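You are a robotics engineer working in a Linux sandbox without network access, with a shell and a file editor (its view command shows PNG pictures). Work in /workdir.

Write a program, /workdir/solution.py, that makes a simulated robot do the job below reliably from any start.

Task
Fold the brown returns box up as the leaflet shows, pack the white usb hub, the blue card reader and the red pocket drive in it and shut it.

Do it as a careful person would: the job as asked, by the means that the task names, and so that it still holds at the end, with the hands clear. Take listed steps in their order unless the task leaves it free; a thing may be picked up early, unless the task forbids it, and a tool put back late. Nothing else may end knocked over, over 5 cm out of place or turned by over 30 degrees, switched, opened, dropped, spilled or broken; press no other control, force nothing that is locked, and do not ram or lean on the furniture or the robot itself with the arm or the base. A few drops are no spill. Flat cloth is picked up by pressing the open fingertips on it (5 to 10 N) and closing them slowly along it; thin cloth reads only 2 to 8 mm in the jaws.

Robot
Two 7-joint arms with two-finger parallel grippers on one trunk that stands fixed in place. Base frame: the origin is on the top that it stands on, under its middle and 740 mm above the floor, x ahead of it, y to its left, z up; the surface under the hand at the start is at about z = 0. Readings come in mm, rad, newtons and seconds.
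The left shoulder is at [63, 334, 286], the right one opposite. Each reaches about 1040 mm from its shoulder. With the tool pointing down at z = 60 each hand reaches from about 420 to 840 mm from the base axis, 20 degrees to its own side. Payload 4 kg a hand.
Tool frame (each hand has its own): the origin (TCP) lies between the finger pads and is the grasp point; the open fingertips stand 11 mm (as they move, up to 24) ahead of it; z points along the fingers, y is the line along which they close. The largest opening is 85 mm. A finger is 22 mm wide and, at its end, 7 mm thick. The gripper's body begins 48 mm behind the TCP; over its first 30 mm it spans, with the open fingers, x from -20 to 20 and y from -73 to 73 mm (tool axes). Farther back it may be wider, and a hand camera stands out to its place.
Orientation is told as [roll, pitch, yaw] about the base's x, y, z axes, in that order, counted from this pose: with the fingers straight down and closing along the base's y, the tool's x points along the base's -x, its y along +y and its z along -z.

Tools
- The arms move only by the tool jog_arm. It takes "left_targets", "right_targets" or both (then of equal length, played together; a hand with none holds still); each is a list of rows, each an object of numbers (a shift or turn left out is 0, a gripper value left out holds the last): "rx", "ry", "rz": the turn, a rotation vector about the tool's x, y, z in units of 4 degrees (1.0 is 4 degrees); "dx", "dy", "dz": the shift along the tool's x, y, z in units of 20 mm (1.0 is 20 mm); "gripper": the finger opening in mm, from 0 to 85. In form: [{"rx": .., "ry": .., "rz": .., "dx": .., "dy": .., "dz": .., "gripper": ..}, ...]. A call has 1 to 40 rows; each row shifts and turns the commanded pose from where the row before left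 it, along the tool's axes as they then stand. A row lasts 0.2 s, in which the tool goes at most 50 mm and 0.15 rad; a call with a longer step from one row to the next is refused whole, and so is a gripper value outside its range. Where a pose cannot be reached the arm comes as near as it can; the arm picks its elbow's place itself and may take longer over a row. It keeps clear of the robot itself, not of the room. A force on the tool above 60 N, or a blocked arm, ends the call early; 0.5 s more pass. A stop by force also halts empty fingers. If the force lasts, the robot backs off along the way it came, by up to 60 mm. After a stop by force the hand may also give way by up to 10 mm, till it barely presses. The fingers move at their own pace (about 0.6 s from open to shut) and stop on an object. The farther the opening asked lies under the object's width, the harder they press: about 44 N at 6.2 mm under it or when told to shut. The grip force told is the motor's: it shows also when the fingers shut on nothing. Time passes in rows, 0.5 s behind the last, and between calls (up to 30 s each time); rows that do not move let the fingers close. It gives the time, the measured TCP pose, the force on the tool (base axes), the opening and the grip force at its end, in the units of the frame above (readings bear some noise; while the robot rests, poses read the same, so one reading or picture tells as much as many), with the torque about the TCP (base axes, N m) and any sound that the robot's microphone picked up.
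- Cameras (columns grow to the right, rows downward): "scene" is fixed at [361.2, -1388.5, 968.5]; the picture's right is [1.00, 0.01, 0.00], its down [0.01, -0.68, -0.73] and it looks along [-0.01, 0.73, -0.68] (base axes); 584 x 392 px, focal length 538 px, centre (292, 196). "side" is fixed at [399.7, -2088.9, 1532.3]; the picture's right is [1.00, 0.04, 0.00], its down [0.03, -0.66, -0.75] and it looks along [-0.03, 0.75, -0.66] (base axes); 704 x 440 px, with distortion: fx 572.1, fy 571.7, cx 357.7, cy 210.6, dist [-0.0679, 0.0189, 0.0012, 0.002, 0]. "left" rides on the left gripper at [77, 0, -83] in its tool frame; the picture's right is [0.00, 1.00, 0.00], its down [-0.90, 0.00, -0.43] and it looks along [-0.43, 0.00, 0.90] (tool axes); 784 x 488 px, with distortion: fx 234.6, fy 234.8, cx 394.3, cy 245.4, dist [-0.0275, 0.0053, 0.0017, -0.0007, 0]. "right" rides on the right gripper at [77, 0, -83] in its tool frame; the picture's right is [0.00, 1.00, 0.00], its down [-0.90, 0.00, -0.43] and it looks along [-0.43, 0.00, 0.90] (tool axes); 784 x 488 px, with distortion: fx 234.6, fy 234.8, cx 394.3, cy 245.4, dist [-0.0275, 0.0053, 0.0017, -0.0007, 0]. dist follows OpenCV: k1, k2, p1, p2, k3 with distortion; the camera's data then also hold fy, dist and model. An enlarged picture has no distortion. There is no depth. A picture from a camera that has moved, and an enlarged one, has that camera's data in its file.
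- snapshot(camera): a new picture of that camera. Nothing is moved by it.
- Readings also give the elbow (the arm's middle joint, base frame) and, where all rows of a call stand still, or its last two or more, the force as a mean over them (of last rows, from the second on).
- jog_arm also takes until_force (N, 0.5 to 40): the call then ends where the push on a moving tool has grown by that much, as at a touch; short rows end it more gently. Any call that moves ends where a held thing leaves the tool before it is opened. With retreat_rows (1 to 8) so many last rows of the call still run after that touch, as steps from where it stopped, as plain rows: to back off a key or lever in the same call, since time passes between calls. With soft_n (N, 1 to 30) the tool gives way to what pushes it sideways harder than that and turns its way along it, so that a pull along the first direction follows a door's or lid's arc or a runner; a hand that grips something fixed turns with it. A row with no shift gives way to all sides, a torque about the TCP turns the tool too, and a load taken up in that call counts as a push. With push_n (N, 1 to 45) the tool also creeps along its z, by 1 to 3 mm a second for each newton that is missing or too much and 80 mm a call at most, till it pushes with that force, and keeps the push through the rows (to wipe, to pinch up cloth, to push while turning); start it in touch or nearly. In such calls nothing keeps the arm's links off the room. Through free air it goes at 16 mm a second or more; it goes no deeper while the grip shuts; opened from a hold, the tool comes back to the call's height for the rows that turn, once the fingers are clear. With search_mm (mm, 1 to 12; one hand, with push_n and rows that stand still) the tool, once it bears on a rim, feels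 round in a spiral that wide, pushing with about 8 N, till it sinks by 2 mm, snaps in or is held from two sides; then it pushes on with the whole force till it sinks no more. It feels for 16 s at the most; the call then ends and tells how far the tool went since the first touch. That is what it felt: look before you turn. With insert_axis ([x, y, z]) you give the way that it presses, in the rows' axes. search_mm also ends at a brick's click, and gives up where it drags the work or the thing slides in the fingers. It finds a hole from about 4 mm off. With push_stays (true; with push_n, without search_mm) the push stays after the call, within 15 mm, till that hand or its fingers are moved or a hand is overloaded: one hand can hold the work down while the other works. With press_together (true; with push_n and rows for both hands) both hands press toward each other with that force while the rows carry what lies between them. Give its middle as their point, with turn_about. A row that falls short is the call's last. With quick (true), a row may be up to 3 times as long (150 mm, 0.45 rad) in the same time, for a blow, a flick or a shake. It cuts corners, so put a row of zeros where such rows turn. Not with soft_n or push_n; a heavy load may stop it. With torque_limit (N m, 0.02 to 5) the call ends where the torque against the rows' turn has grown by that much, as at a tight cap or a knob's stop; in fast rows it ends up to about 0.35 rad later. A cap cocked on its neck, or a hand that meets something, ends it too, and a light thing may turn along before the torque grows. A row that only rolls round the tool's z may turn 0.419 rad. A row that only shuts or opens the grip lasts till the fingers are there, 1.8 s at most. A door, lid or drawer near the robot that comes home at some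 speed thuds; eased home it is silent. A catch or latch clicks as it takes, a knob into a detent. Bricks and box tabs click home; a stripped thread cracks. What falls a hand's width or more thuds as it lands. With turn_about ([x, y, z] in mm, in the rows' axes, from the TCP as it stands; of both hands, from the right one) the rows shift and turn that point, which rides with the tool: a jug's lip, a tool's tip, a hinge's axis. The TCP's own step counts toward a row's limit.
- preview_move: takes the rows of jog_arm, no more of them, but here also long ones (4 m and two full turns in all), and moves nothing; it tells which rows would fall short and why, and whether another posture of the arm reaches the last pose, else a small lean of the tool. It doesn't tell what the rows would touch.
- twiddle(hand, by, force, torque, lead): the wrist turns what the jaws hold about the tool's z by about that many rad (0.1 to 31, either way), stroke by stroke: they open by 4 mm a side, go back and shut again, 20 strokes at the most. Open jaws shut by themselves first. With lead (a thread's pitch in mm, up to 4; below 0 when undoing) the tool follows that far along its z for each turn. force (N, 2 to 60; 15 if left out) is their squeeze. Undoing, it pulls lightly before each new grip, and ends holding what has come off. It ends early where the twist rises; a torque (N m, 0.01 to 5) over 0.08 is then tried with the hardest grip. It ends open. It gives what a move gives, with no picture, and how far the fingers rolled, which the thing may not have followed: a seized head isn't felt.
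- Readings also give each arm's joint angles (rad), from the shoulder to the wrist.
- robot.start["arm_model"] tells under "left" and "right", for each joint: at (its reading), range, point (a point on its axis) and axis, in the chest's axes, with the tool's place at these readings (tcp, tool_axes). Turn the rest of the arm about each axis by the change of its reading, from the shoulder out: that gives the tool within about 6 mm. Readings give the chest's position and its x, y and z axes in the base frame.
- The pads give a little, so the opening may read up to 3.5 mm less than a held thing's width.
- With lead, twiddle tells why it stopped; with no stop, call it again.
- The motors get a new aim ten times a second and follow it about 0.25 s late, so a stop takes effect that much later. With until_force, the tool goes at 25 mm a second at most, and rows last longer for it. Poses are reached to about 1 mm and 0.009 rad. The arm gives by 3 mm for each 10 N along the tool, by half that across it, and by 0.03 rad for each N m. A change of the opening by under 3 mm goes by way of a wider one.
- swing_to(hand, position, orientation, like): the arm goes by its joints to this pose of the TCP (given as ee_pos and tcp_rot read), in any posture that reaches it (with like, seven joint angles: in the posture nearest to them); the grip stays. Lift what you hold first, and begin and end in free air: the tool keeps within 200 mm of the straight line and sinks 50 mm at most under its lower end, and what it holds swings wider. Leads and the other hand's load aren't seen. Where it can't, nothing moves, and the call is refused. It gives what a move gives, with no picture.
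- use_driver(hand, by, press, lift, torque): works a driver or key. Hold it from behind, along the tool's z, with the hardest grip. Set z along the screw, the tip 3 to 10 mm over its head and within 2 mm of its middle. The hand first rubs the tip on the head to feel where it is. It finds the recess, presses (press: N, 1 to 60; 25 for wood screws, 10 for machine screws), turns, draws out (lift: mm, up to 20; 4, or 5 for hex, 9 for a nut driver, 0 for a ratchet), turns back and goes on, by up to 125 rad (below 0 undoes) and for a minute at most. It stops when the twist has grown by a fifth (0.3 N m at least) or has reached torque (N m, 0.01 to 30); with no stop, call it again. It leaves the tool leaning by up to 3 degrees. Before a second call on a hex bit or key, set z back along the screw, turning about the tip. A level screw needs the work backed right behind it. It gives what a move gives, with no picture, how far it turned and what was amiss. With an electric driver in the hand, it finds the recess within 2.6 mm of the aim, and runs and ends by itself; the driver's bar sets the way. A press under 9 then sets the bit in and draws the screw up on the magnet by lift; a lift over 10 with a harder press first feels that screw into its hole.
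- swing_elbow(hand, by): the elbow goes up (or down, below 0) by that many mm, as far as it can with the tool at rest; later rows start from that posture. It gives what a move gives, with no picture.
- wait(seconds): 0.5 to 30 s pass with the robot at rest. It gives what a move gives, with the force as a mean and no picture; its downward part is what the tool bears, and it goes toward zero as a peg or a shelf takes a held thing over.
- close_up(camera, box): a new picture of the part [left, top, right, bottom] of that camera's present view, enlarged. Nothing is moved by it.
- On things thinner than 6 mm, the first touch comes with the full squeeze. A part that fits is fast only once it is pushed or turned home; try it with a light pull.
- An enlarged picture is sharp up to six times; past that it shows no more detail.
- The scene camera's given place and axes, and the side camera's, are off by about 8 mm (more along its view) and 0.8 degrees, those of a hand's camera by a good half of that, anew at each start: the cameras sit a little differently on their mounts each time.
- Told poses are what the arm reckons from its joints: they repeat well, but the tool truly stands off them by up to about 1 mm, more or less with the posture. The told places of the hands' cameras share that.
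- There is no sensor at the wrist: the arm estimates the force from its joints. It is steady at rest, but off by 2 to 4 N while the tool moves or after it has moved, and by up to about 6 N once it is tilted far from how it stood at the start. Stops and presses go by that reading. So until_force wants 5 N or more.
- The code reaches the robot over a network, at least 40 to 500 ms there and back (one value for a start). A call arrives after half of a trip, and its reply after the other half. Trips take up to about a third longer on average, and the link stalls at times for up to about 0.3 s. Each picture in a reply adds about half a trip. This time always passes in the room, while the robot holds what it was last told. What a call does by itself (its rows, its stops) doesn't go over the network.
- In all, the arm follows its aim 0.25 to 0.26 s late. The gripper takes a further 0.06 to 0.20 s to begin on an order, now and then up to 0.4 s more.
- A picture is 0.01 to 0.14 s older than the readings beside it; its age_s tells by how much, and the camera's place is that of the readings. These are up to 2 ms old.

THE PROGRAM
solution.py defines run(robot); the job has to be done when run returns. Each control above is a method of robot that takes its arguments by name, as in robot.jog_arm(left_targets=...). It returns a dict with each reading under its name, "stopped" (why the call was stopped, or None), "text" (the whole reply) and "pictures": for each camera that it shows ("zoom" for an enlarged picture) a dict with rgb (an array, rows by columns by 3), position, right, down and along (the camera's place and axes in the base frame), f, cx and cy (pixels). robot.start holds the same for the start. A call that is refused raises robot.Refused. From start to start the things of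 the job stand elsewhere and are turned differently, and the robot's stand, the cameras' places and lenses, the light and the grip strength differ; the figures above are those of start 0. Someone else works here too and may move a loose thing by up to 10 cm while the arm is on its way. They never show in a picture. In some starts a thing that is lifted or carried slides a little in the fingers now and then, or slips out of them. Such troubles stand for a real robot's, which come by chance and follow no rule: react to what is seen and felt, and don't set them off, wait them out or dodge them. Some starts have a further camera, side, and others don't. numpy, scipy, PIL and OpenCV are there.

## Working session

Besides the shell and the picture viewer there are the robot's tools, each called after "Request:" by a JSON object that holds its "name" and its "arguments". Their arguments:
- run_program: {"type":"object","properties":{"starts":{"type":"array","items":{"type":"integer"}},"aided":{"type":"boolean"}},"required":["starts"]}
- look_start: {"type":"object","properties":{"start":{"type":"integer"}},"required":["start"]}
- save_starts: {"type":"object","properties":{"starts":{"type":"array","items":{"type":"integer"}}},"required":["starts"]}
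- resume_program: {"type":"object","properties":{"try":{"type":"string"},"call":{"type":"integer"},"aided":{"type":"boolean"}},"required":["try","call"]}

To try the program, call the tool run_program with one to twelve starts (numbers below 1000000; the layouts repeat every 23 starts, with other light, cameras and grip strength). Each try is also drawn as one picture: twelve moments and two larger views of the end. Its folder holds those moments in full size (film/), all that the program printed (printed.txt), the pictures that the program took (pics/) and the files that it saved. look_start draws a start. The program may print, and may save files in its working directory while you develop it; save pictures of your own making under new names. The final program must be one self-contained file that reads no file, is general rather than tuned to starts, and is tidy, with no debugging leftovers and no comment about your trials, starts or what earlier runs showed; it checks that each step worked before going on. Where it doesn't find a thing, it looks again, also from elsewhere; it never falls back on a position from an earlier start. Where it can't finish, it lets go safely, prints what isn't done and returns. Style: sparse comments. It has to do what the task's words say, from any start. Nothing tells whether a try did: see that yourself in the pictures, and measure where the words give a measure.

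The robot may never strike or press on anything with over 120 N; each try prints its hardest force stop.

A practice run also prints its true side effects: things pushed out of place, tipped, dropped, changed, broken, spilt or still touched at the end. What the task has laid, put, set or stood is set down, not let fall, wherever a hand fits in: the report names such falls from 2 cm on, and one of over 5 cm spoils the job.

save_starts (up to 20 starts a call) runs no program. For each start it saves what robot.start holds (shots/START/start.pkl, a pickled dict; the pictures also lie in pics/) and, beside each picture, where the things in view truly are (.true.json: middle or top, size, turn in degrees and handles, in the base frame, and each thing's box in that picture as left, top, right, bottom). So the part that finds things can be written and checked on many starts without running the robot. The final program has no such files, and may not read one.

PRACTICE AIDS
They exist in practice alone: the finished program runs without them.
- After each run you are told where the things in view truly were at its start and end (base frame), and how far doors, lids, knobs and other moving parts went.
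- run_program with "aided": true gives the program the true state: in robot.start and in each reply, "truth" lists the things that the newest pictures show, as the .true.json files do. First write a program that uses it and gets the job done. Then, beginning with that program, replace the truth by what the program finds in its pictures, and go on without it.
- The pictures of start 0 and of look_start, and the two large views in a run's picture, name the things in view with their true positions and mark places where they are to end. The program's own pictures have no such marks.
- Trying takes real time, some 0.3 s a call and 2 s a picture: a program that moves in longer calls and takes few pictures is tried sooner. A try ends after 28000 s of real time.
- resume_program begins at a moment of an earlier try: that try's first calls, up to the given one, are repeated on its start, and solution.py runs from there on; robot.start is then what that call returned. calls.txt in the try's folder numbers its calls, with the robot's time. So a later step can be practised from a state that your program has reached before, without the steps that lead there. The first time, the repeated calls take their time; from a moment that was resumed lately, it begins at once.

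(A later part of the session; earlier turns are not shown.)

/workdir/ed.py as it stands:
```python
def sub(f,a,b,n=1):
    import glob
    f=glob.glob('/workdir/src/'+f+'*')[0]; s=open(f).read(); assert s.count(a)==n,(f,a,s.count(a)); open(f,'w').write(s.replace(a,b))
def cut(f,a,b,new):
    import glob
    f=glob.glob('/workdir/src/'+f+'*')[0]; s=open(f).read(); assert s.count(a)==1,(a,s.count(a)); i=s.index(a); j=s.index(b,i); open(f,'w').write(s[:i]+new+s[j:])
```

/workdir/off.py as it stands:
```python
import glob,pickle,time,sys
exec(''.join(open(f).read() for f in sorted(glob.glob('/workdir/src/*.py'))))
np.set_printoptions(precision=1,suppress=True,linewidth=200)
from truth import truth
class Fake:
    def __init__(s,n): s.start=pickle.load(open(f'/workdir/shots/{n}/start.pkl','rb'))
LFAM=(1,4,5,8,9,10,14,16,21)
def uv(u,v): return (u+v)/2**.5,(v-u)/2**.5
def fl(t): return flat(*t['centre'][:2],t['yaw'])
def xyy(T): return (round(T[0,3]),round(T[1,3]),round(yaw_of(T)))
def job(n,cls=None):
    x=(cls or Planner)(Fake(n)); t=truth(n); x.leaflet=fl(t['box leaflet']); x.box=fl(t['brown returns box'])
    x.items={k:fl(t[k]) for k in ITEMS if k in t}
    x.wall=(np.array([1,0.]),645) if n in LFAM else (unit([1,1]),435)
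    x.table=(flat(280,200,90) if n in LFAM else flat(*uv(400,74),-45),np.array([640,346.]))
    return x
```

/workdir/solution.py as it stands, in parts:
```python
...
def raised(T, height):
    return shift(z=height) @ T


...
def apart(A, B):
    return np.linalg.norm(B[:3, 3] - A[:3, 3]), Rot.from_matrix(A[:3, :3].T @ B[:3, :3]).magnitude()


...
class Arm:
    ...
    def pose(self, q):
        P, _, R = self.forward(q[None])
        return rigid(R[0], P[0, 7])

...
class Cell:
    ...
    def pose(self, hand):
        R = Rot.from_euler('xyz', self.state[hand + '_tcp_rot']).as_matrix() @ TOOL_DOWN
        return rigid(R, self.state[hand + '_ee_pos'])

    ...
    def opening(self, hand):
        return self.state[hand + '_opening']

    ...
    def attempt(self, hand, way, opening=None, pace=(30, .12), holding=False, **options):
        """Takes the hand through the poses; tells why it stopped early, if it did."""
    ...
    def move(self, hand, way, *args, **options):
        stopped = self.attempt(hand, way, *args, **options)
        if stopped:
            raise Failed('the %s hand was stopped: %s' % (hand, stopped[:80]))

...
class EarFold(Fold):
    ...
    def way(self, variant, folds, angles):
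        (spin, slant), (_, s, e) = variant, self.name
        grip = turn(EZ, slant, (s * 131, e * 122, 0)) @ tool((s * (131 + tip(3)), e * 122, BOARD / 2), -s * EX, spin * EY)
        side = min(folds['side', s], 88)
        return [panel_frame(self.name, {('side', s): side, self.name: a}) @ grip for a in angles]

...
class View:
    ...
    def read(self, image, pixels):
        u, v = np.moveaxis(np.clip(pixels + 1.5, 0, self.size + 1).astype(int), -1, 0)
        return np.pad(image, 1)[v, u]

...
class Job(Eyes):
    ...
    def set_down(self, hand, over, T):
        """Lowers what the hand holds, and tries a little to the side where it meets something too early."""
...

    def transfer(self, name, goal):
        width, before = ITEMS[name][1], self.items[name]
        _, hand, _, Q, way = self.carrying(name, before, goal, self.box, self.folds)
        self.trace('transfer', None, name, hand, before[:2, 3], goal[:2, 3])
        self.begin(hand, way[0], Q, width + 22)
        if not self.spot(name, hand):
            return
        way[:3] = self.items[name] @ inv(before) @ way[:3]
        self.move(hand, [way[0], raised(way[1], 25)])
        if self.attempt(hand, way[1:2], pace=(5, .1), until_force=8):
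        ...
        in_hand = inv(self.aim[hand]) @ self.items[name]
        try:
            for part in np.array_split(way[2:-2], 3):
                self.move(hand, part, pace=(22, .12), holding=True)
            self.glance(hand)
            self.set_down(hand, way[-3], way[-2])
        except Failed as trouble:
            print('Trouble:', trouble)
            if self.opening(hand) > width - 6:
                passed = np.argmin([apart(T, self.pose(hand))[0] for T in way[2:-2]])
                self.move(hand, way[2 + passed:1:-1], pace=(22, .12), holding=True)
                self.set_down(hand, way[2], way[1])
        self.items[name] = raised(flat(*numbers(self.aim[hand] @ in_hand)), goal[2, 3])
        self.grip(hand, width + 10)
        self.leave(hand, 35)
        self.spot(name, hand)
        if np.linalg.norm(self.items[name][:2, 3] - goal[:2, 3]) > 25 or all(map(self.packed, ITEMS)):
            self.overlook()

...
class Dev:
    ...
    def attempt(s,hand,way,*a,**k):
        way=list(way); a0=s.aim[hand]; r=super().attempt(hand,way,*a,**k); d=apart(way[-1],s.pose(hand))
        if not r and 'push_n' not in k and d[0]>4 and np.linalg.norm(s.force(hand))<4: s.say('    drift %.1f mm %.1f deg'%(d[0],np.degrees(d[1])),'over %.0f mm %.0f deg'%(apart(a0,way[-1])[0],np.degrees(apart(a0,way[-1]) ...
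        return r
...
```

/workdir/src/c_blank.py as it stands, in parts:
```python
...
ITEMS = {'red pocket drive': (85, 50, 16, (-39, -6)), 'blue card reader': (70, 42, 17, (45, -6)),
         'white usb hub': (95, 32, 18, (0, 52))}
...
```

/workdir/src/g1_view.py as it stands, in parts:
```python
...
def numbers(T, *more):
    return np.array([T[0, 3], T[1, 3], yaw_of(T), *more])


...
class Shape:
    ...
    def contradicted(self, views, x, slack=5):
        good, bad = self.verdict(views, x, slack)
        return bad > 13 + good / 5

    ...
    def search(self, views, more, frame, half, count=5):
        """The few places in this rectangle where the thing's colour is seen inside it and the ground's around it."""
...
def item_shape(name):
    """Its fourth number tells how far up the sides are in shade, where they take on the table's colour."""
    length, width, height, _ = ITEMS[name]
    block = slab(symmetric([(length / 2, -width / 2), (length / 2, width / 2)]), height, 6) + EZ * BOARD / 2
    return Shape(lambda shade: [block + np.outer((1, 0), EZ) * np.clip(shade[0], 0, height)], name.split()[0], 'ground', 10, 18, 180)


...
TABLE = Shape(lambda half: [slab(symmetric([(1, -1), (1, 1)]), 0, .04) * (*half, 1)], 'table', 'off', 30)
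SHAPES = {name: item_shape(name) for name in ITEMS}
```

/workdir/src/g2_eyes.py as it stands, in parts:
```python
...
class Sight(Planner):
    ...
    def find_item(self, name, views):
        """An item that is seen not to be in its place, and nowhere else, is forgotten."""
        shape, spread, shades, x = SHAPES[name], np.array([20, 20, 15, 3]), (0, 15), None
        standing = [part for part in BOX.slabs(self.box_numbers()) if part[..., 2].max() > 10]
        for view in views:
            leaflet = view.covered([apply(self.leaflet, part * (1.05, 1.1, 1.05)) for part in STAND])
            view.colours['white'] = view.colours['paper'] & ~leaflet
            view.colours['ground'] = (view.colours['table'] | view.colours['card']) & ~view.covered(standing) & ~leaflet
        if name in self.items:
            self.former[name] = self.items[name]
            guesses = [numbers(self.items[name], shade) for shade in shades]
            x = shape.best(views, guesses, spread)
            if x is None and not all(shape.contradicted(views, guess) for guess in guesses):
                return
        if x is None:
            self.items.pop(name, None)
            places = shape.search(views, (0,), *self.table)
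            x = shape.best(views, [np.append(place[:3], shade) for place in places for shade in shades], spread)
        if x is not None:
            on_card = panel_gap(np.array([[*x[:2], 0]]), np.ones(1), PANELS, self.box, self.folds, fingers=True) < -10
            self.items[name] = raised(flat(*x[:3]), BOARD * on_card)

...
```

```bash
cd /workdir; cat src/e_folds.py
```

```text
def leaning(tilt, azimuth, spin=0):
    """Tool axes with the body leaning toward the azimuth; with no spin, the camera is on its upper side."""
    return turn(EZ, azimuth) @ turn(EY, tilt) @ rigid(TOOL_DOWN, (0, 0, 0)) @ turn(EZ, spin)


def touching(point, axes, toward, opening=0):
    """Pose in which the part of the fingertips that is farthest in the given direction lies at the point."""
    d = axes[:3, :3].T @ toward
    corner = np.where(np.abs(d[:2]) > .02, np.sign(d[:2]), 0) * (11, opening / 2 + 7)
    return shift(*point) @ axes @ shift(-corner[0], -corner[1], -tip(opening))


def crease_frame(name, along):
    """On the crease of the flat panel: x outward, z up."""
    _, point, out, _ = PANELS[name]
    place = np.where(out, point, along)
    return shift(*place, BOARD / 2) @ turn(EZ, np.degrees(np.arctan2(out[1], out[0])))


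def presses(points, height=BOARD):
    """Ways for shut fingers onto these points of a level face, and what speaks against each."""
    choices = [(0, 0, s) for s in range(0, 360, 90)] + [(t, a, 0) for t in (15, 30, 45) for a in range(0, 360, 30)] + \
              [(30, a, 180) for a in range(0, 360, 30)]
    poses = [touching((*point, height), leaning(*choice), -EZ) for choice in choices for point in points]
    return [[raised(T, 45) @ shift(z=-55), T] for T in poses], [c[0] / 3 + i for c in choices for i in range(len(points))]


def wall_grips(alongs, leans):
    """Ways onto the double front wall, and what speaks against each."""
    poses = [shift(along, -78.2, 54) @ turn(EY, lean) @ leaning(0, 0, spin) @ shift(z=8 + .25 * abs(lean))
             for along in alongs for lean in leans for spin in (0, 180)]
    return [[T @ shift(z=-75), T] for T in poses], [abs(T[0, 3]) / 15 for T in poses]


def item_grips(name):
    """Ways onto an item, and what speaks against each; the first six fit into the box."""
    (length, width, *_), ways, costs = ITEMS[name], [], []
    for off, lean, spin in product((0, 1, -1), (0, 20, -20, 40, -40, 55, -55), (0, 180)):
        T = touching((0, 0, 2.5), turn(EY, lean) @ leaning(0, 0, spin), -EZ, width)
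        T[0, 3] = (T[2, 3] - 9) * np.tan(np.radians(lean)) + off * (length / 2 - 22)
        ways.append([raised(T, 35) @ shift(z=-55), T])
        costs.append(abs(lean) / 2.5 + 10 * abs(off))
    return np.array(ways), np.array(costs)


class Scoop:
    """Poses, in a crease's frame, that raise a flat panel: one finger lifts its edge by friction, the other gets
    under it and pushes it round."""
    OPENING, LIFT = 40, 9.

    def __init__(self, length, spin, first, lean=15, outside=10):
        self.length, self.spin, self.first, self.lean, self.outside = length, spin, first, lean, outside
        self.half = self.OPENING / 2 + 3.5
        self.lifted = np.degrees(self.LIFT / length)
        self.roll = np.degrees((self.LIFT - 1.5) / (2 * self.half))

    def pose(self, angle, radius, finger, depth, yaw=0., roll=0., lean=0.):
        point = apply(turn(-EY, angle), (radius, 0, -BOARD / 2)) + EY * finger * self.first * self.half
        return shift(*point) @ turn(EY, lean) @ turn(EX, roll * self.first) @ turn(EZ, yaw * self.first) @ \
            shift(11, -finger * self.first * self.half, tip(self.OPENING) - depth) @ leaning(0, 0, self.spin)

    def at_edge(self, inset):
        return self.pose(0, self.length - inset, 1, 0, 5)

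    def lift(self, inset):
        radius = self.length - inset
        way = [self.pose(self.lifted * t, radius, 1, 0, 5, self.roll * max(0, t * 1.2 - .2)) for t in (.17, .6, 1)]
        return way + [self.pose(self.lifted, radius, 1, 0, 0, self.roll),
                      self.pose(self.lifted, radius, -1, self.LIFT - 1.5, -4, self.roll)]

    def push(self, angle, inset=0.):
        t = np.clip((angle - self.lifted) / 25, 0, 1)
        depth = np.interp(angle, (45, 70), (self.LIFT - 1.5, 13))
        if angle + self.lean >= 90:
            return self.pose(angle, self.length - depth, -1, 0, lean=self.lean)
        radius = self.length - inset * np.interp(angle, (25, 55), (1, 0))
        return self.pose(angle, radius, -1, depth, -4 * (1 - t), self.roll * (1 - t), self.lean * t)

    def angle(self, T):
        """How far the panel is round while the hand pushes it in this pose."""
        x, _, z = min((apply(T, (c, 0, tip(self.OPENING))) for c in (-11, 11)), key=lambda p: p[0])
        return np.degrees(np.arctan2(z, x) + BOARD / 2 / np.hypot(x, z))

    def outline(self, last):
        way = [self.at_edge(-self.outside), self.lift(0)[-1]] + [self.push(a) for a in (40, (40 + last) / 2, last)]
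        return [raised(way[0], 110)] + way + [raised(way[-1], 90)]


class Fold:
    """A step that one hand does while the other holds the box; its poses are in the box's frame."""
    opening, hold_opening, force, costs, panels = Scoop.OPENING, 0, 30, 0., ()

    def prepare(self, folds, variants, holds):
        """Keeps the holds that leave room for the panels and for the working hand."""
        self.folds, self.variants = dict(folds), variants
        self.ways = np.array([self.outline(v) for v in variants])
        self.costs = np.resize(self.costs, len(variants))
        holds, costs = map(np.array, holds)
        (A, r), (B, s) = placed_spheres(self.ways, self.opening), placed_spheres(holds, self.hold_opening)
        pairs = np.array([np.minimum(sphere_gap(B[:, -1], s, a.reshape(-1, 3), np.resize(r, a.size // 3)),
                                     sphere_gap(B[:, 0], s, a[[0, -1]].reshape(-1, 3), np.tile(r, 2))) for a in A])
        pairs = np.minimum(pairs - 8, panel_gap(B, s, PANELS, np.eye(4), folds).min(1))
        keep = pairs.max(0) > 3
        self.holds, self.hold_costs, self.pairs = holds[keep], costs[keep], pairs[:, keep]

    def take_hold(self, job, hand, way):
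        job.pin(hand, way[-1], self.force)

    def let_go(self, job, hand):
        job.leave(hand)

    def done(self, job):
        return job.folds[self.name] >= self.least


class EdgeFold(Fold):
    """Bends a panel well past its angle, since the crease springs back."""

    def __init__(self, name, folds):
        self.name = name
        kind, s = (name, 0) if name == 'flap' else name
        self.length, alongs, self.last, self.most, self.pause, self.least, rest, points = {
            'side': (53.5, (20, -10), 145, 150, 20, 82, 88, [(-s * 30, y) for y in (30, 60, -30)]),
            'wing': (45, (229,), 153, 168, 10, 89, 92, [(-s * 40, 220), (-s * 60, 220), (-s * 30, 160), (-s * 30, 265)]),
            'flap': (43.8, (0, 30, -30), 120, 135, 2, 58, 68, [(0, 200), (0, 170), (40, 190), (-40, 190)])}[kind]
        self.result = {name: rest, **{('ear', s, e): -20 for e in (-1, 1) if kind == 'side'}}
        self.prepare(folds, [(crease_frame(name, along), Scoop(self.length, spin, first))
                             for along in alongs for spin in (0, 180) for first in (1, -1)], presses(points))

    def outline(self, variant):
        frame, scoop = variant
        return [frame @ T for T in scoop.outline(self.last)]

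    def perform(self, job, hand, variant):
        crease, scoop = variant
        now, held = job.folds[self.name], job.pose(other(hand))[:2, 3]
        if now > self.least - 20:
            self.last = min(self.most, self.last + (self.result[self.name] - now) / .6)
        aim = min(self.last, 135)
        frame = job.scoop(hand, job.box @ crease, scoop, now, aim)
        while aim < self.last + 25:
            dragged = shift(*job.pose(other(hand))[:2, 3] - held, frame[2, 3] - BOARD / 2) @ job.box @ crease
            lack = self.last - scoop.angle(inv(dragged) @ job.pose(hand))
            job.trace('angle', hand, self.last - lack, aim)
            if lack < 2:
                break
            aim += min(1.3 * lack, 14)
            job.move(hand, [frame @ scoop.push(aim)], pace=(2, .05))
        job.wait(self.pause)
        job.trace('waited', hand)
        job.move(hand, [frame @ scoop.push(a) for a in np.linspace(aim, self.result[self.name] - 10, 6)], pace=(8, .1))
        job.leave(hand)


class EarFold(Fold):
    opening, force, costs, last, least = 45, 18, (0, 4, 4), 145, 70

    def __init__(self, name, folds):
        self.name, self.result = name, {name: 85}
        _, s, e = name
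        self.prepare(folds, [(spin, slant) for spin in (1, -1) for slant in (0, 15, -15)],
                     presses([(-s * 40, -e * 30), (0, 108), (0, 170), (0, 240), (0, -108), (0, -165)]))

    def way(self, variant, folds, angles):
        (spin, slant), (_, s, e) = variant, self.name
        grip = turn(EZ, slant, (s * 131, e * 122, 0)) @ tool((s * (131 + tip(3)), e * 122, BOARD / 2), -s * EX, spin * EY)
        side = min(folds['side', s], 88)
        return [panel_frame(self.name, {('side', s): side, self.name: a}) @ grip for a in angles]

    def outline(self, variant):
        way = self.way(variant, self.folds, (-20, 30, 70, 105, self.last, 90))
        return [way[0] @ shift(z=-80)] + way + [way[-1] @ shift(z=-80)]

    def perform(self, job, hand, variant):
        angles = [*np.linspace(job.folds[self.name], self.last, 30), *range(self.last - 5, 84, -5)]
        way = [job.box @ T for T in self.way(variant, job.folds, angles)]
        job.move(hand, [way[0] @ shift(z=-40), way[0]], pace=(15, .1))
        job.clasp(hand, BOARD)
        job.move(hand, way[1:30], pace=(15, .1))
        job.trace('bent', hand)
        job.wait(6)
        job.move(hand, way[30:], pace=(15, .1))
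        job.grip(hand, 25)
        job.move(hand, [way[-1] @ shift(z=-80)])


class FrontRaise(Fold):
    name, least, result = 'front', 30, {'front': 45, 'rim': 15, 'inner': 5}
    top = shift(0, 3) @ crease_frame('inner', 0)

    def __init__(self, folds):
        self.prepare(folds, [Scoop(55.2, spin, first, 5) for spin in (0, 180) for first in (1, -1)],
                     presses([(0, 20), (0, 0), (0, 35)]))

    def raising(self, scoop, wall):
        P = self.top[:3, 3]
        return shift(*apply(crease_turn('front', wall), P) - P) @ self.top @ scoop.push(wall + 45)

    def outline(self, scoop):
        way = [self.top @ T for T in scoop.outline(45)[:4]] + [self.raising(scoop, a) for a in (45, 85, 20)]
        return way + [raised(way[-1], 70)]

    def perform(self, job, hand, scoop):
        job.scoop(hand, job.box @ self.top, scoop, 0, 45)
        job.move(hand, [job.box @ self.raising(scoop, a) for a in range(5, 86, 5)], pace=(7, .1))
        job.trace('up', hand)
        job.move(hand, [job.box @ self.raising(scoop, a) for a in range(80, 19, -10)], pace=(12, .1))
        job.leave(hand)


class FrontRoll(Fold):
    name, opening, force, last, result = 'rim', 0, 24, 155, {'front': 52, 'rim': 57, 'inner': 30}

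    def __init__(self, folds):
        self.prepare(folds, [0, 180], presses([(0, 150), (0, 108), (0, 200), (0, 250)]))

    def rolling(self, spin, roll, front=90):
        rim = min(.8 * roll, 90)
        wall = panel_frame('inner', {'front': front, 'rim': rim, 'inner': roll - rim})
        axes = turn(-EX, np.interp(roll, (90, 160), (-5, 12))) @ leaning(0, -90, spin)
        gap = 11 * abs(axes[:3, 0] @ wall[:3, 2])
        P = apply(wall, (0, -141.2 - np.interp(roll, (45, 90, 180), (34, 39, 44)), -gap))
        return shift(*P) @ axes @ shift(z=-tip(self.opening))

    def creasing(self, spin, roll):
        """Close to the two creases, where a push bends the outer one and spares the inner one."""
        wall = panel_frame('inner', {'front': 90, 'rim': .85 * roll, 'inner': .15 * roll})
        axes = turn(-EX, np.interp(roll, (50, 110), (-5, 24))) @ leaning(0, -90, spin)
        return touching(apply(wall, (0, -151.2, 0)), axes, wall[:3, 2])

    def outline(self, spin):
        way = [shift(0, -45) @ self.rolling(spin, 15, 30), self.rolling(spin, 15, 30)]
        way += [self.creasing(spin, 45), self.creasing(spin, 110), self.rolling(spin, self.last)]
        return [raised(way[0], 70)] + way + [shift(0, 15, 100) @ way[-1]]

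    def perform(self, job, hand, spin):
        now = max(15, job.folds['rim'] + job.folds['inner'])
        first = max(now + 13, 55)
        raising = [*np.linspace((now, 30), (now + 13, 90), 9), (first, 90)]
        job.move(hand, [job.box @ T for T in (self.outline(spin)[1], self.rolling(spin, *raising[0]))])
        job.move(hand, [job.box @ self.rolling(spin, *a) for a in raising[1:]], pace=(7, .1))
        job.move(hand, [job.box @ self.creasing(spin, first)], pace=(5, .1))
        job.trace('begun', hand)
        for roll in (roll for roll in (65, 78, 90, 100, 110, 110) if roll > first):
            job.move(hand, [job.give(hand) @ job.box @ self.creasing(spin, roll)], pace=(2, .04))
            if job.force(hand)[2] > 32:
                break
        job.trace('creased', hand)
        if job.force(hand)[2] < 6:
            raise Failed('the rim does not bend')
        job.wait(6)
        # under load the fingers would stick on the rim
        job.move(hand, [job.box @ T for T in (self.creasing(spin, 80), self.rolling(spin, 80))], pace=(4, .06))
        job.trace('eased', hand)
        job.move(hand, [job.box @ self.rolling(spin, a) for a in range(85, self.last + 1, 5)], pace=(4, .1))
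        job.trace('rolled', hand)
        job.wait(3)
        job.move(hand, [job.box @ shift(0, 15, z) @ self.rolling(spin, self.last) for z in (10, 100)], pace=(12, .1))

    def done(self, job):
        return job.folds['rim'] + job.folds['inner'] > 76


class FrontPinch(Fold):
    name, opening, force, result = 'inner', 85, 24, {'front': 90, 'rim': 82, 'inner': 98}
    # the outer fingertip's y and z, the opening, the lean
    RAISE = [(-140, 36, 85, 30), (-115, 36, 85, 30), (-98, 45, 85, 30), (-82, 48, 85, 35)]
    CLOSE = [(-82, 48, width, 35) for width in (74, 63, 52, 40)]
    DOWN = [(-82, 42, 40, 18), (-82, 38, 40, 0), (-82, 29, 35, 0), (-82, 20, 29, 0), (-82, 9, 26, 0)]
    SHUT = [(-85, 13, 28, -7), (-85, 13, 20, -5), (-84, 13, 14, -2), (-83, 13, 0, 0), (-83, 13, 0, 3), (-83, 13, 0, 0)]

    def __init__(self, folds):
        self.prepare(folds, [0, 180], presses([(0, 150), (0, 200), (0, 250)]))

    def astride(self, spin, y, z, opening, lean):
        width = max(opening, 9)
        return shift(0, y, z) @ turn(EX, lean) @ shift(0, width / 2, tip(width)) @ leaning(0, 0, spin)

    def outline(self, spin):
        way = [self.astride(spin, *step) for step in (self.RAISE[0], self.RAISE[-1], self.DOWN[1], self.SHUT[0])]
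        return [raised(way[0], 80)] + way + [raised(way[-1], 110)]

    def perform(self, job, hand, spin):
        for steps, pace in (self.RAISE[:1], 20), (self.RAISE, 6), (self.CLOSE, 5), (self.DOWN, 4), (self.SHUT, 4):
            job.move(hand, [job.box @ self.astride(spin, *s) for s in steps], [s[2] for s in steps], pace=(pace, .04))
            job.trace('pinch', hand)
        job.wait(2)
        width = job.opening(hand)
        job.trace('pinched', hand)
        job.grip(hand, min(85, width + 18))
        job.move(hand, [job.box @ self.astride(spin, -83, 70, 0, 0)], pace=(12, .1))
        if width < 16 and job.clicks < 2:
            job.grip(hand, 0)
            job.touch(hand, job.box @ touching((0, -77, 56), leaning(0, 0, spin), -EZ))
            job.press(hand, 15, stays=False)
            job.trace('seated', hand)
        job.move(hand, [job.box @ self.outline(spin)[-1]])

    def done(self, job):
        return job.clicks > 0 and job.folds['front'] > 84 and job.folds['rim'] + job.folds['inner'] > 170


class LidRaise(Fold):
    name, hold_opening, result = 'back', 30, {'back': 45, 'lid': 17}

    def __init__(self, folds):
        self.prepare(folds, [(crease_frame('back', along), Scoop(207.8, spin, first, outside=32))
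                             for along in (0, 45, -45) for spin in (0, 180) for first in (1, -1)],
                     wall_grips((0, 45, -45), (0, 25, -25, 45, -45)))

    def pushing(self, variant, lid):
        frame, scoop = variant
        return raised(frame, 53.1) @ Scoop(153.2, scoop.spin, scoop.first).push(90 + lid)

    def outline(self, variant):
        frame, scoop = variant
        way = [frame @ T for T in scoop.outline(90)[:-1]] + [self.pushing(variant, 30)]
        return way + [shift(0, 45, 70) @ frame @ scoop.push(50)]

    def take_hold(self, job, hand, way):
        job.move(hand, way[1:])
        job.clasp(hand, 9.5)

    def let_go(self, job, hand):
        job.grip(hand, self.hold_opening)
        job.move(hand, [job.aim[hand] @ shift(z=-85)])

    def perform(self, job, hand, variant):
        crease, scoop = variant
        job.scoop(hand, job.box @ crease, scoop, 0, 50, preload=4)
        way = [crease @ scoop.push(a, 2) for a in range(53, 91, 3)] + [self.pushing(variant, a) for a in range(3, 31, 3)]
        job.move(hand, [job.box @ T for T in way], pace=(10, .05))
        job.trace('up', hand)
        job.wait(10)
        job.move(hand, [job.box @ T for T in way[::-2] + [shift(0, 45, z) @ way[0] for z in (0, 70)]], pace=(20, .1))

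    def done(self, job):
        return job.folds['back'] + job.folds['lid'] > 48


class LidShut(Fold):
    """One hand pushes the lid down; the other first keeps the box from sliding, then guides the flap in."""
    name, result = 'lid', {'back': 88, 'lid': 93, 'flap': 86}

    def __init__(self, folds):
        stops = [touching((0, -84, 35), turn(EY, roll) @ leaning(tilt, -90, spin), EY)
                 for tilt in (22, 32) for roll in (0, 20, -20) for spin in (0, 180)]
        self.prepare(folds, [(spin, lean) for spin in (0, 180) for lean in (10, 25)],
                     ([[shift(0, -25, 70) @ T, shift(0, 26, 35) @ T, T] for T in stops], np.zeros(len(stops))))

    def pushing(self, variant, total):
        spin, lean = variant
        lid = np.interp(total, (0, 76, 124, 200), (0, 22, 34, 110))
        frame = panel_frame('lid', {'back': total - lid, 'lid': lid})
        axes = leaning(np.interp(total, (60, 170), (lean + 10, lean - 5)), 90, spin)
        radius = np.interp(total, (90, 125, 135, 157), (128, 110, 110, 70))
        return touching(apply(frame, (0, 134.6 + radius, 0)), axes, frame[:3, 2], self.opening)

    def outline(self, variant):
        way = [self.pushing(variant, total) for total in (45, 90, 124, 150, 180)]
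        return [shift(0, 45, z) @ way[0] for z in (60, 0)] + way + [raised(way[-1], 90)]

    def take_hold(self, job, hand, way):
        job.move(hand, [shift(*job.box[:3, 1] * -20) @ way[-1], way[-1]], pace=(10, .1))

    def perform(self, job, hand, variant):
        guide, stop = other(hand), job.aim[other(hand)]

        def lead(places, pace, firmly=False):
            give = job.give(guide) if firmly else np.eye(4)
            job.move(guide, [give @ shift(*job.box[:3, :3] @ (0, y + 84, z - 35)) @ stop for y, z in places], pace=(pace, .1))
            job.trace(places[-1], guide)

        way = [self.outline(variant)[1]] + [self.pushing(variant, a) for a in np.linspace(45, 158, 30)]
        job.move(hand, [job.box @ T for T in way], pace=(12, .05))
        job.trace('hooked', hand)
        lead([(-115, 45), (-115, 108), (-105, 108)], 10)
        lead([(-90, 97), (-76, 89), (-64, 85)], 4)
        lead([(-62, 84)], 2, True)
        job.press(hand, 10)
        job.trace('pressed', hand)
        for inward, force in (-62, 16), (-56, 22):
            lead([(inward, 71)], 2, True)
            job.press(hand, force)
            job.trace('pressed', hand)
            if apply(job.pose(hand), tip(self.opening) * EZ)[2] < 72:
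                break
        lead([(-100, 74)], 5)
        job.aim[hand] = job.pose(hand)
        for _ in range(2):
            job.press(hand, 14)
        job.trace('shut', hand)
        job.wait(5)
        job.move(hand, [raised(job.aim[hand], 90)], pace=(8, .1))

    def done(self, job):
        return job.folds['back'] + job.folds['lid'] > 168


def leaflet_steps():
    makers = [partial(EdgeFold, ('side', s)) for s in (1, -1)]
    makers += [partial(EarFold, ('ear', s, e)) for e in (-1, 1) for s in (1, -1)]
    makers += [FrontRaise, FrontRoll, FrontPinch]
    makers += [partial(EdgeFold, name) for name in (('wing', 1), ('wing', -1), 'flap')] + [LidRaise, LidShut]
    folds, steps = dict(FLAT), []
    for make in makers:
        steps.append(make(folds))
        folds.update(steps[-1].result)
    return steps
```

```bash
cd /workdir; cat > /tmp/e.py <<'EOF'
from ed import *
cut('g2',"        shape, spread, shades, x = SHAPES","        standing = ","        shape, shades, x = SHAPES[name], (0, 15), None\n")
sub('g2',"""        if name in self.items:
            self.former[name] = self.items[name]
            guesses = [numbers(self.items[name], shade) for shade in shades]
            x = shape.best(views, guesses, spread)
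            if x is None and not all(shape.contradicted(views, guess) for guess in guesses):
                return
        if x is None:
            self.items.pop(name, None)
            places = shape.search(views, (0,), *self.table)
            x = shape.best(views, [np.append(place[:3], shade) for place in places for shade in shades], spread)
""","""
        def best(places):
            fits = (shape.best(views, [np.append(p[:3], shade) for p in places], np.array([20, 20, 15, .01 + shade / 5]))
                    for shade in shades)
            return next((fit for fit in fits if fit is not None), None)

        if name in self.items:
            self.former[name] = self.items[name]
            x = best([numbers(self.items[name])])
            if x is None and not all(shape.contradicted(views, numbers(self.items[name], shade)) for shade in shades):
                return
        if x is None:
            self.items.pop(name, None)
            x = best(shape.search(views, (0,), *self.table))
""")
EOF
cat ed.py; PYTHONPATH=. python3 /tmp/e.py; sed -n 74,108p src/g2_eyes.py; ./m eyes; python3 reg.py
```

```text
def sub(f,a,b,n=1):
    import glob
    f=glob.glob('/workdir/src/'+f+'*')[0]; s=open(f).read(); assert s.count(a)==n,(f,a,s.count(a)); open(f,'w').write(s.replace(a,b))
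def cut(f,a,b,new):
    import glob
    f=glob.glob('/workdir/src/'+f+'*')[0]; s=open(f).read(); assert s.count(a)==1,(a,s.count(a)); i=s.index(a); j=s.index(b,i); open(f,'w').write(s[:i]+new+s[j:])
        for name in filter(self.packed, ITEMS):
            self.items[name] = box @ inv(self.box) @ self.items[name]
        self.box = box

    def find_item(self, name, views):
        """An item that is seen not to be in its place, and nowhere else, is forgotten."""
        shape, shades, x = SHAPES[name], (0, 15), None
        standing = [part for part in BOX.slabs(self.box_numbers()) if part[..., 2].max() > 10]
        for view in views:
            leaflet = view.covered([apply(self.leaflet, part * (1.05, 1.1, 1.05)) for part in STAND])
            view.colours['white'] = view.colours['paper'] & ~leaflet
            view.colours['ground'] = (view.colours['table'] | view.colours['card']) & ~view.covered(standing) & ~leaflet

        def best(places):
            fits = (shape.best(views, [np.append(p[:3], shade) for p in places], np.array([20, 20, 15, .01 + shade / 5]))
                    for shade in shades)
            return next((fit for fit in fits if fit is not None), None)

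        if name in self.items:
            self.former[name] = self.items[name]
            x = best([numbers(self.items[name])])
            if x is None and not all(shape.contradicted(views, numbers(self.items[name], shade)) for shade in shades):
                return
        if x is None:
            self.items.pop(name, None)
            x = best(shape.search(views, (0,), *self.table))
        if x is not None:
            on_card = panel_gap(np.array([[*x[:2], 0]]), np.ones(1), PANELS, self.box, self.folds, fingers=True) < -10
            self.items[name] = raised(flat(*x[:3]), BOARD * on_card)

    def packed(self, name):
        if name not in self.items or self.folds['back'] < 20:
            return False
        return bool((np.abs(apply(inv(self.box) @ self.items[name], footprint(name))[:, :2] - (0, 4)) < (88, 72)).all())

red close {'seen': 28, 'kept': 0, 'lost': 0} [2.2 3.6 4.3 4.5]
red far {'seen': 175, 'kept': 106, 'lost': 0} [ 2.3  4.8 12.5 16.9]
blu close {'seen': 34, 'kept': 3, 'lost': 0} [1.9 3.3 8.2 9.7]
blu far {'seen': 226, 'kept': 79, 'lost': 0} [ 2.5  4.8  7.7 11.3]
whi close {'seen': 20, 'kept': 1, 'lost': 0} [ 2.8  5.8 10.  10.9]
whi far {'seen': 200, 'kept': 75, 'lost': 0} [ 3.1  6.3 11.2 13.7]
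[('244', 52, 'blu', 'seen', 7), ('244', 91, 'blu', 'seen', 11), ('244', 100, 'red', 'seen', 13), ('244', 127, 'red', 'seen', 12), ('246', 533, 'red', 'seen', 11), ('252', 461, 'whi', 'seen', 14), ('256', 310, 'blu', 'seen', 7), ('256', 337, 'blu', 'seen', 7), ('256', 363, 'blu', 'seen', 8), ('256', 375, 'whi', 'seen', 10), ('256', 427, 'red', 'seen', 7), ('258', 410, 'red', 'seen', 17), ('258', 518, 'whi', 'seen', 12), ('258', 554, 'whi', 'seen', 9), ('258', 562, 'whi', 'seen', 9), ('258', 570, 'whi', 'seen', 9), ('258', 594, 'whi', 'seen', 7), ('261', 524, 'blu', 'seen', 10), ('263', 302, 'whi', 'seen', 7), ('263', 332, 'whi', 'seen', 8), ('267', 84, 'blu', 'seen', 10), ('267', 93, 'red', 'seen', 8), ('267', 102, 'red', 'seen', 8), ('267', 111, 'red', 'seen', 8), ('267', 495, 'whi', 'seen', 11), ('267', 548, 'whi', 'seen', 8), ('267', 557, 'whi', 'seen', 8), ('267', 566, 'whi', 'seen', 11), ('267', 575, 'whi', 'seen', 8), ('269', 29, 'whi', 'seen', 8), ('269', 263, 'whi', 'seen', 8), ('269', 341, 'whi', 'seen', 8), ('269', 445, 'blu', 'seen', 8), ('274', 36, 'blu', 'seen', 8)]
```

```bash
cd /workdir; cat > /tmp/e.py <<'EOF'
from ed import *
cut('g2',"        shape, shades, x = SHAPES","        standing = ","        shape, x = SHAPES[name], None\n")
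cut('g2',"\n        def best(places):","        if x is not None:\n            on_card","""        for shade, spread in SHADES if name in self.items else ():
            self.former[name], guess = self.items[name], numbers(self.items[name], shade)
            x = shape.best(views, [guess], spread)
            if x is not None:
                break
            if not shape.contradicted(views, guess):
                return
        if x is None:
            self.items.pop(name, None)
            places = shape.search(views, (0,), *self.table)
            fits = (shape.best(views, [np.append(place[:3], shade) for place in places], spread) for shade, spread in SHADES)
            x = next((fit for fit in fits if fit is not None), None)
""")
sub('g1',"SHAPES = {name: item_shape(name) for name in ITEMS}\n","SHAPES = {name: item_shape(name) for name in ITEMS}\nSHADES = (0, np.array([20, 20, 15, .01])), (15, np.array([20, 20, 15, 3]))\n")
EOF
PYTHONPATH=. python3 /tmp/e.py; ./m eyes; python3 reg.py
```

```text
red close {'seen': 28, 'kept': 0, 'lost': 0} [2.2 3.6 4.3 4.5]
red far {'seen': 174, 'kept': 107, 'lost': 0} [ 2.3  4.7 11.3 12.8]
blu close {'seen': 31, 'kept': 6, 'lost': 0} [1.9 2.7 5.  5.3]
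blu far {'seen': 221, 'kept': 84, 'lost': 0} [ 2.5  4.9  7.7 11.3]
whi close {'seen': 16, 'kept': 5, 'lost': 0} [2.7 3.6 5.4 5.7]
whi far {'seen': 156, 'kept': 119, 'lost': 0} [ 2.8  5.3  9.1 12.4]
[('244', 52, 'blu', 'seen', 7), ('244', 91, 'blu', 'seen', 11), ('244', 100, 'red', 'seen', 13), ('244', 127, 'red', 'seen', 12), ('246', 533, 'red', 'seen', 11), ('256', 310, 'blu', 'seen', 7), ('256', 337, 'blu', 'seen', 7), ('256', 363, 'blu', 'seen', 8), ('256', 427, 'red', 'seen', 7), ('258', 518, 'whi', 'seen', 12), ('258', 554, 'whi', 'seen', 9), ('258', 562, 'whi', 'seen', 9), ('258', 570, 'whi', 'seen', 9), ('258', 594, 'whi', 'seen', 7), ('263', 302, 'whi', 'seen', 7), ('267', 84, 'blu', 'seen', 10), ('267', 93, 'red', 'seen', 8), ('267', 102, 'red', 'seen', 8), ('267', 111, 'red', 'seen', 8), ('269', 29, 'whi', 'seen', 8), ('269', 263, 'whi', 'seen', 8), ('269', 445, 'blu', 'seen', 8), ('274', 36, 'blu', 'seen', 8)]
```

```bash
cd /workdir; cat > /tmp/e.py <<'EOF'
from ed import *
sub('h',"""            if self.opening(hand) > width - 6:
                passed = np.argmin([apart(T, self.pose(hand))[0] for T in way[2:-2]])
                self.move(hand, way[2 + passed:1:-1], pace=(22, .12), holding=True)
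                self.set_down(hand, way[2], way[1])
""","""            if self.opening(hand) > width - 6:
                self.put_back(hand, way)
""")
sub('h',"""    def transfer(self, name, goal):
""","""    def put_back(self, hand, way):
        \"\"\"Takes what the hand holds back along the way; failing that, sets it down where it is.\"\"\"
        passed = np.argmin([apart(T, self.pose(hand))[0] for T in way[2:-2]])
        try:
            self.move(hand, way[2 + passed:1:-1], pace=(22, .12), holding=True)
            self.set_down(hand, way[2], way[1])
        except Failed:
            low = raised(self.aim[hand], way[1, 2, 3] - 3 - self.aim[hand][2, 3])
            self.attempt(hand, [low], pace=(4, .1), holding=True, until_force=5)

    def transfer(self, name, goal):
""")
EOF
PYTHONPATH=. python3 /tmp/e.py; ./m final; cp -r src bak/src_069; grep -n "trace\|#" solution.py; python3 -m pyflakes solution.py 2>&1 | head; wc solution.py; head -5 solution.py; awk 'length>130' solution.py | wc -l
```

```text
287:# length, width, height, and the item's place in the box
806:        # under load the fingers would stick on the rim
818:    # the outer fingertip's y and z, the opening, the lean
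python3.13: No module named pyflakes
 1929 12520 99659 solution.py
import re
from contextlib import suppress
from functools import partial
from itertools import islice, product

7
```

```bash
cd /workdir; cat > /tmp/e.py <<'EOF'
from ed import *
sub('a',"import re\n",'''"""Folds the returns box as its leaflet shows, packs the three items and shuts it.

The hands' cameras find the things; the box is slid to where both arms get at it, and items in its way are set aside.
One hand holds the card while the other folds, and each step is looked at, and repeated if need be, before the next.
Lengths are in mm and angles in degrees, but for the joints'; poses are 4 x 4 matrices."""
import re
''')
EOF
PYTHONPATH=. python3 /tmp/e.py; ./m final; cp src/* bak/src_069/; cat > und.py <<'EOF'
import ast,builtins,symtable,re
s=open('/workdir/solution.py').read(); top=symtable.symtable(s,'s','exec')
g={x.get_name() for x in top.get_symbols() if x.is_assigned() or x.is_imported() or x.is_namespace()}|set(dir(builtins))
def w(t):
    for x in t.get_symbols():
        if x.is_global() and x.is_referenced() and x.get_name() not in g: print('undefined',t.get_name(),x.get_name())
        if t.get_type()=='function' and x.is_local() and x.is_assigned() and not x.is_referenced() and x.get_name()!='_' and not any(x.get_name() in c.get_frees() for c in t.get_children() if c.get_type()=='function'): print('unused',t.get_name(),x.get_name())
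    for c in t.get_children(): w(c)
w(top)
for n in ast.walk(ast.parse(s)):
    if isinstance(n,(ast.FunctionDef,ast.ClassDef)) and len(re.findall(r'\b%s\b'%n.name,s))<2: print('never used',n.name)
for n in g-set(dir(builtins)):
    if len(re.findall(r'\b%s\b'%n,s))<2: print('never used',n)
EOF
python3 und.py; cat dry.py | head -40
```

```text
unused between spin
unused footprint length
unused footprint width
unused prepare r
unused outline frame
unused way grip
unused way side
unused lead give
unused team A
unused team r
unused team B
unused team s
unused with_detour direct
unused with_detour bearing
unused genexpr k
unused slab nodes
unused fit points
unused search hull
unused find_leaflet frame
unused find_leaflet half
unused genexpr folds
unused genexpr shade
unused carrying tall
unused carrying aside
unused swept edge
unused swept C
unused swept r
unused set_aside upright
never used run
never used run
"""Dry run of the logic: no pictures, motion is exact."""
from off import *
import traceback
class Bot(Fake):
    class Refused(Exception): pass
class Dry(Job):
    log=[]
    def trace(s,tag,h,*a):
        if tag in('transfer','slide'): print('   ',tag,*a,flush=True)
    def setq(s,hand,q):
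        P,_,R=s.arms[hand].forward(q[None]); s.state[hand+'_joint angles']=q.tolist(); s.state[hand+'_ee_pos']=P[0,7]
        s.state[hand+'_tcp_rot']=Rot.from_matrix(R[0]@TOOL_DOWN).as_euler('xyz')
    def swing(s,hand,T,q): s.setq(hand,q); s.aim[hand]=T; s.swings+=1
    def attempt(s,hand,way,opening=None,pace=None,holding=False,**o):
        way=list(way); steps=[T for a,b in zip([s.aim[hand]]+way,way) for T in between(a,b,1+int(apart(a,b)[0]/60+apart(a,b)[1]/.3))]
        Q,room=s.arms[hand].follow(np.array([steps]),start=s.joints(hand))
        if room[0]<-.3: print('      reach?',room[0],s.expected,[f.name for f in traceback.extract_stack()[-4:-1]])
        s.setq(hand,Q[0,-1]); s.aim[hand]=way[-1]
        if opening is not None: s.asked[hand]=s.state[hand+'_opening']=float(np.ravel(opening)[-1])
    def clasp(s,hand,width): s.asked[hand]=0; s.state[hand+'_opening']=width
    def wait(s,t): pass
    def touch(s,hand,T): s.attempt(hand,[T]); return 0
    def press(s,*a,**k): pass
    def shoot(s,c): return True
    def glance(s,h): return s.box
    def spot(s,n,h): return True
    def calibrate(s,scales):
        v=[view for hand in HANDS for view in s.box_views([hand],scales)]; print('    calib views',len(v)); return v
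    def overlook(s):
        s.folds={**s.folds,**s.expected}; s.expected={}
        aslant = [s.box[:3, :3] @ apply(turn(EZ, bearing), 280 * EX) for bearing in range(-20, 201, 20)]
        if not next(s.box_views(offsets=aslant if s.folds['lid'] > 60 else None),None): print('no view')
    def make(s,fold):
        def perform(job,hand,v): job.attempt(hand,list(job.box@np.array(fold.outline(v))))
        fold.perform=perform; fold.take_hold=lambda job,hand,way: job.attempt(hand,way[1:])
        super().make(fold); s.clicks=2; print('  made',fold.name,flush=True) if fold.name=='lid' else 0
    def travel(s,hand,T,q,alone=False):
        try: super().travel(hand,T,q,alone)
        except Failed as e:
            a=s.joints(hand); g=lambda q:'room %.0f mutual %.0f free %.0f'%(s.room_gap(hand,*s.arms[hand].spheres(q,s.opening(hand))),s.mutual(hand,q,s.opening(hand)),s.free_space(hand,q[None])[0])
```

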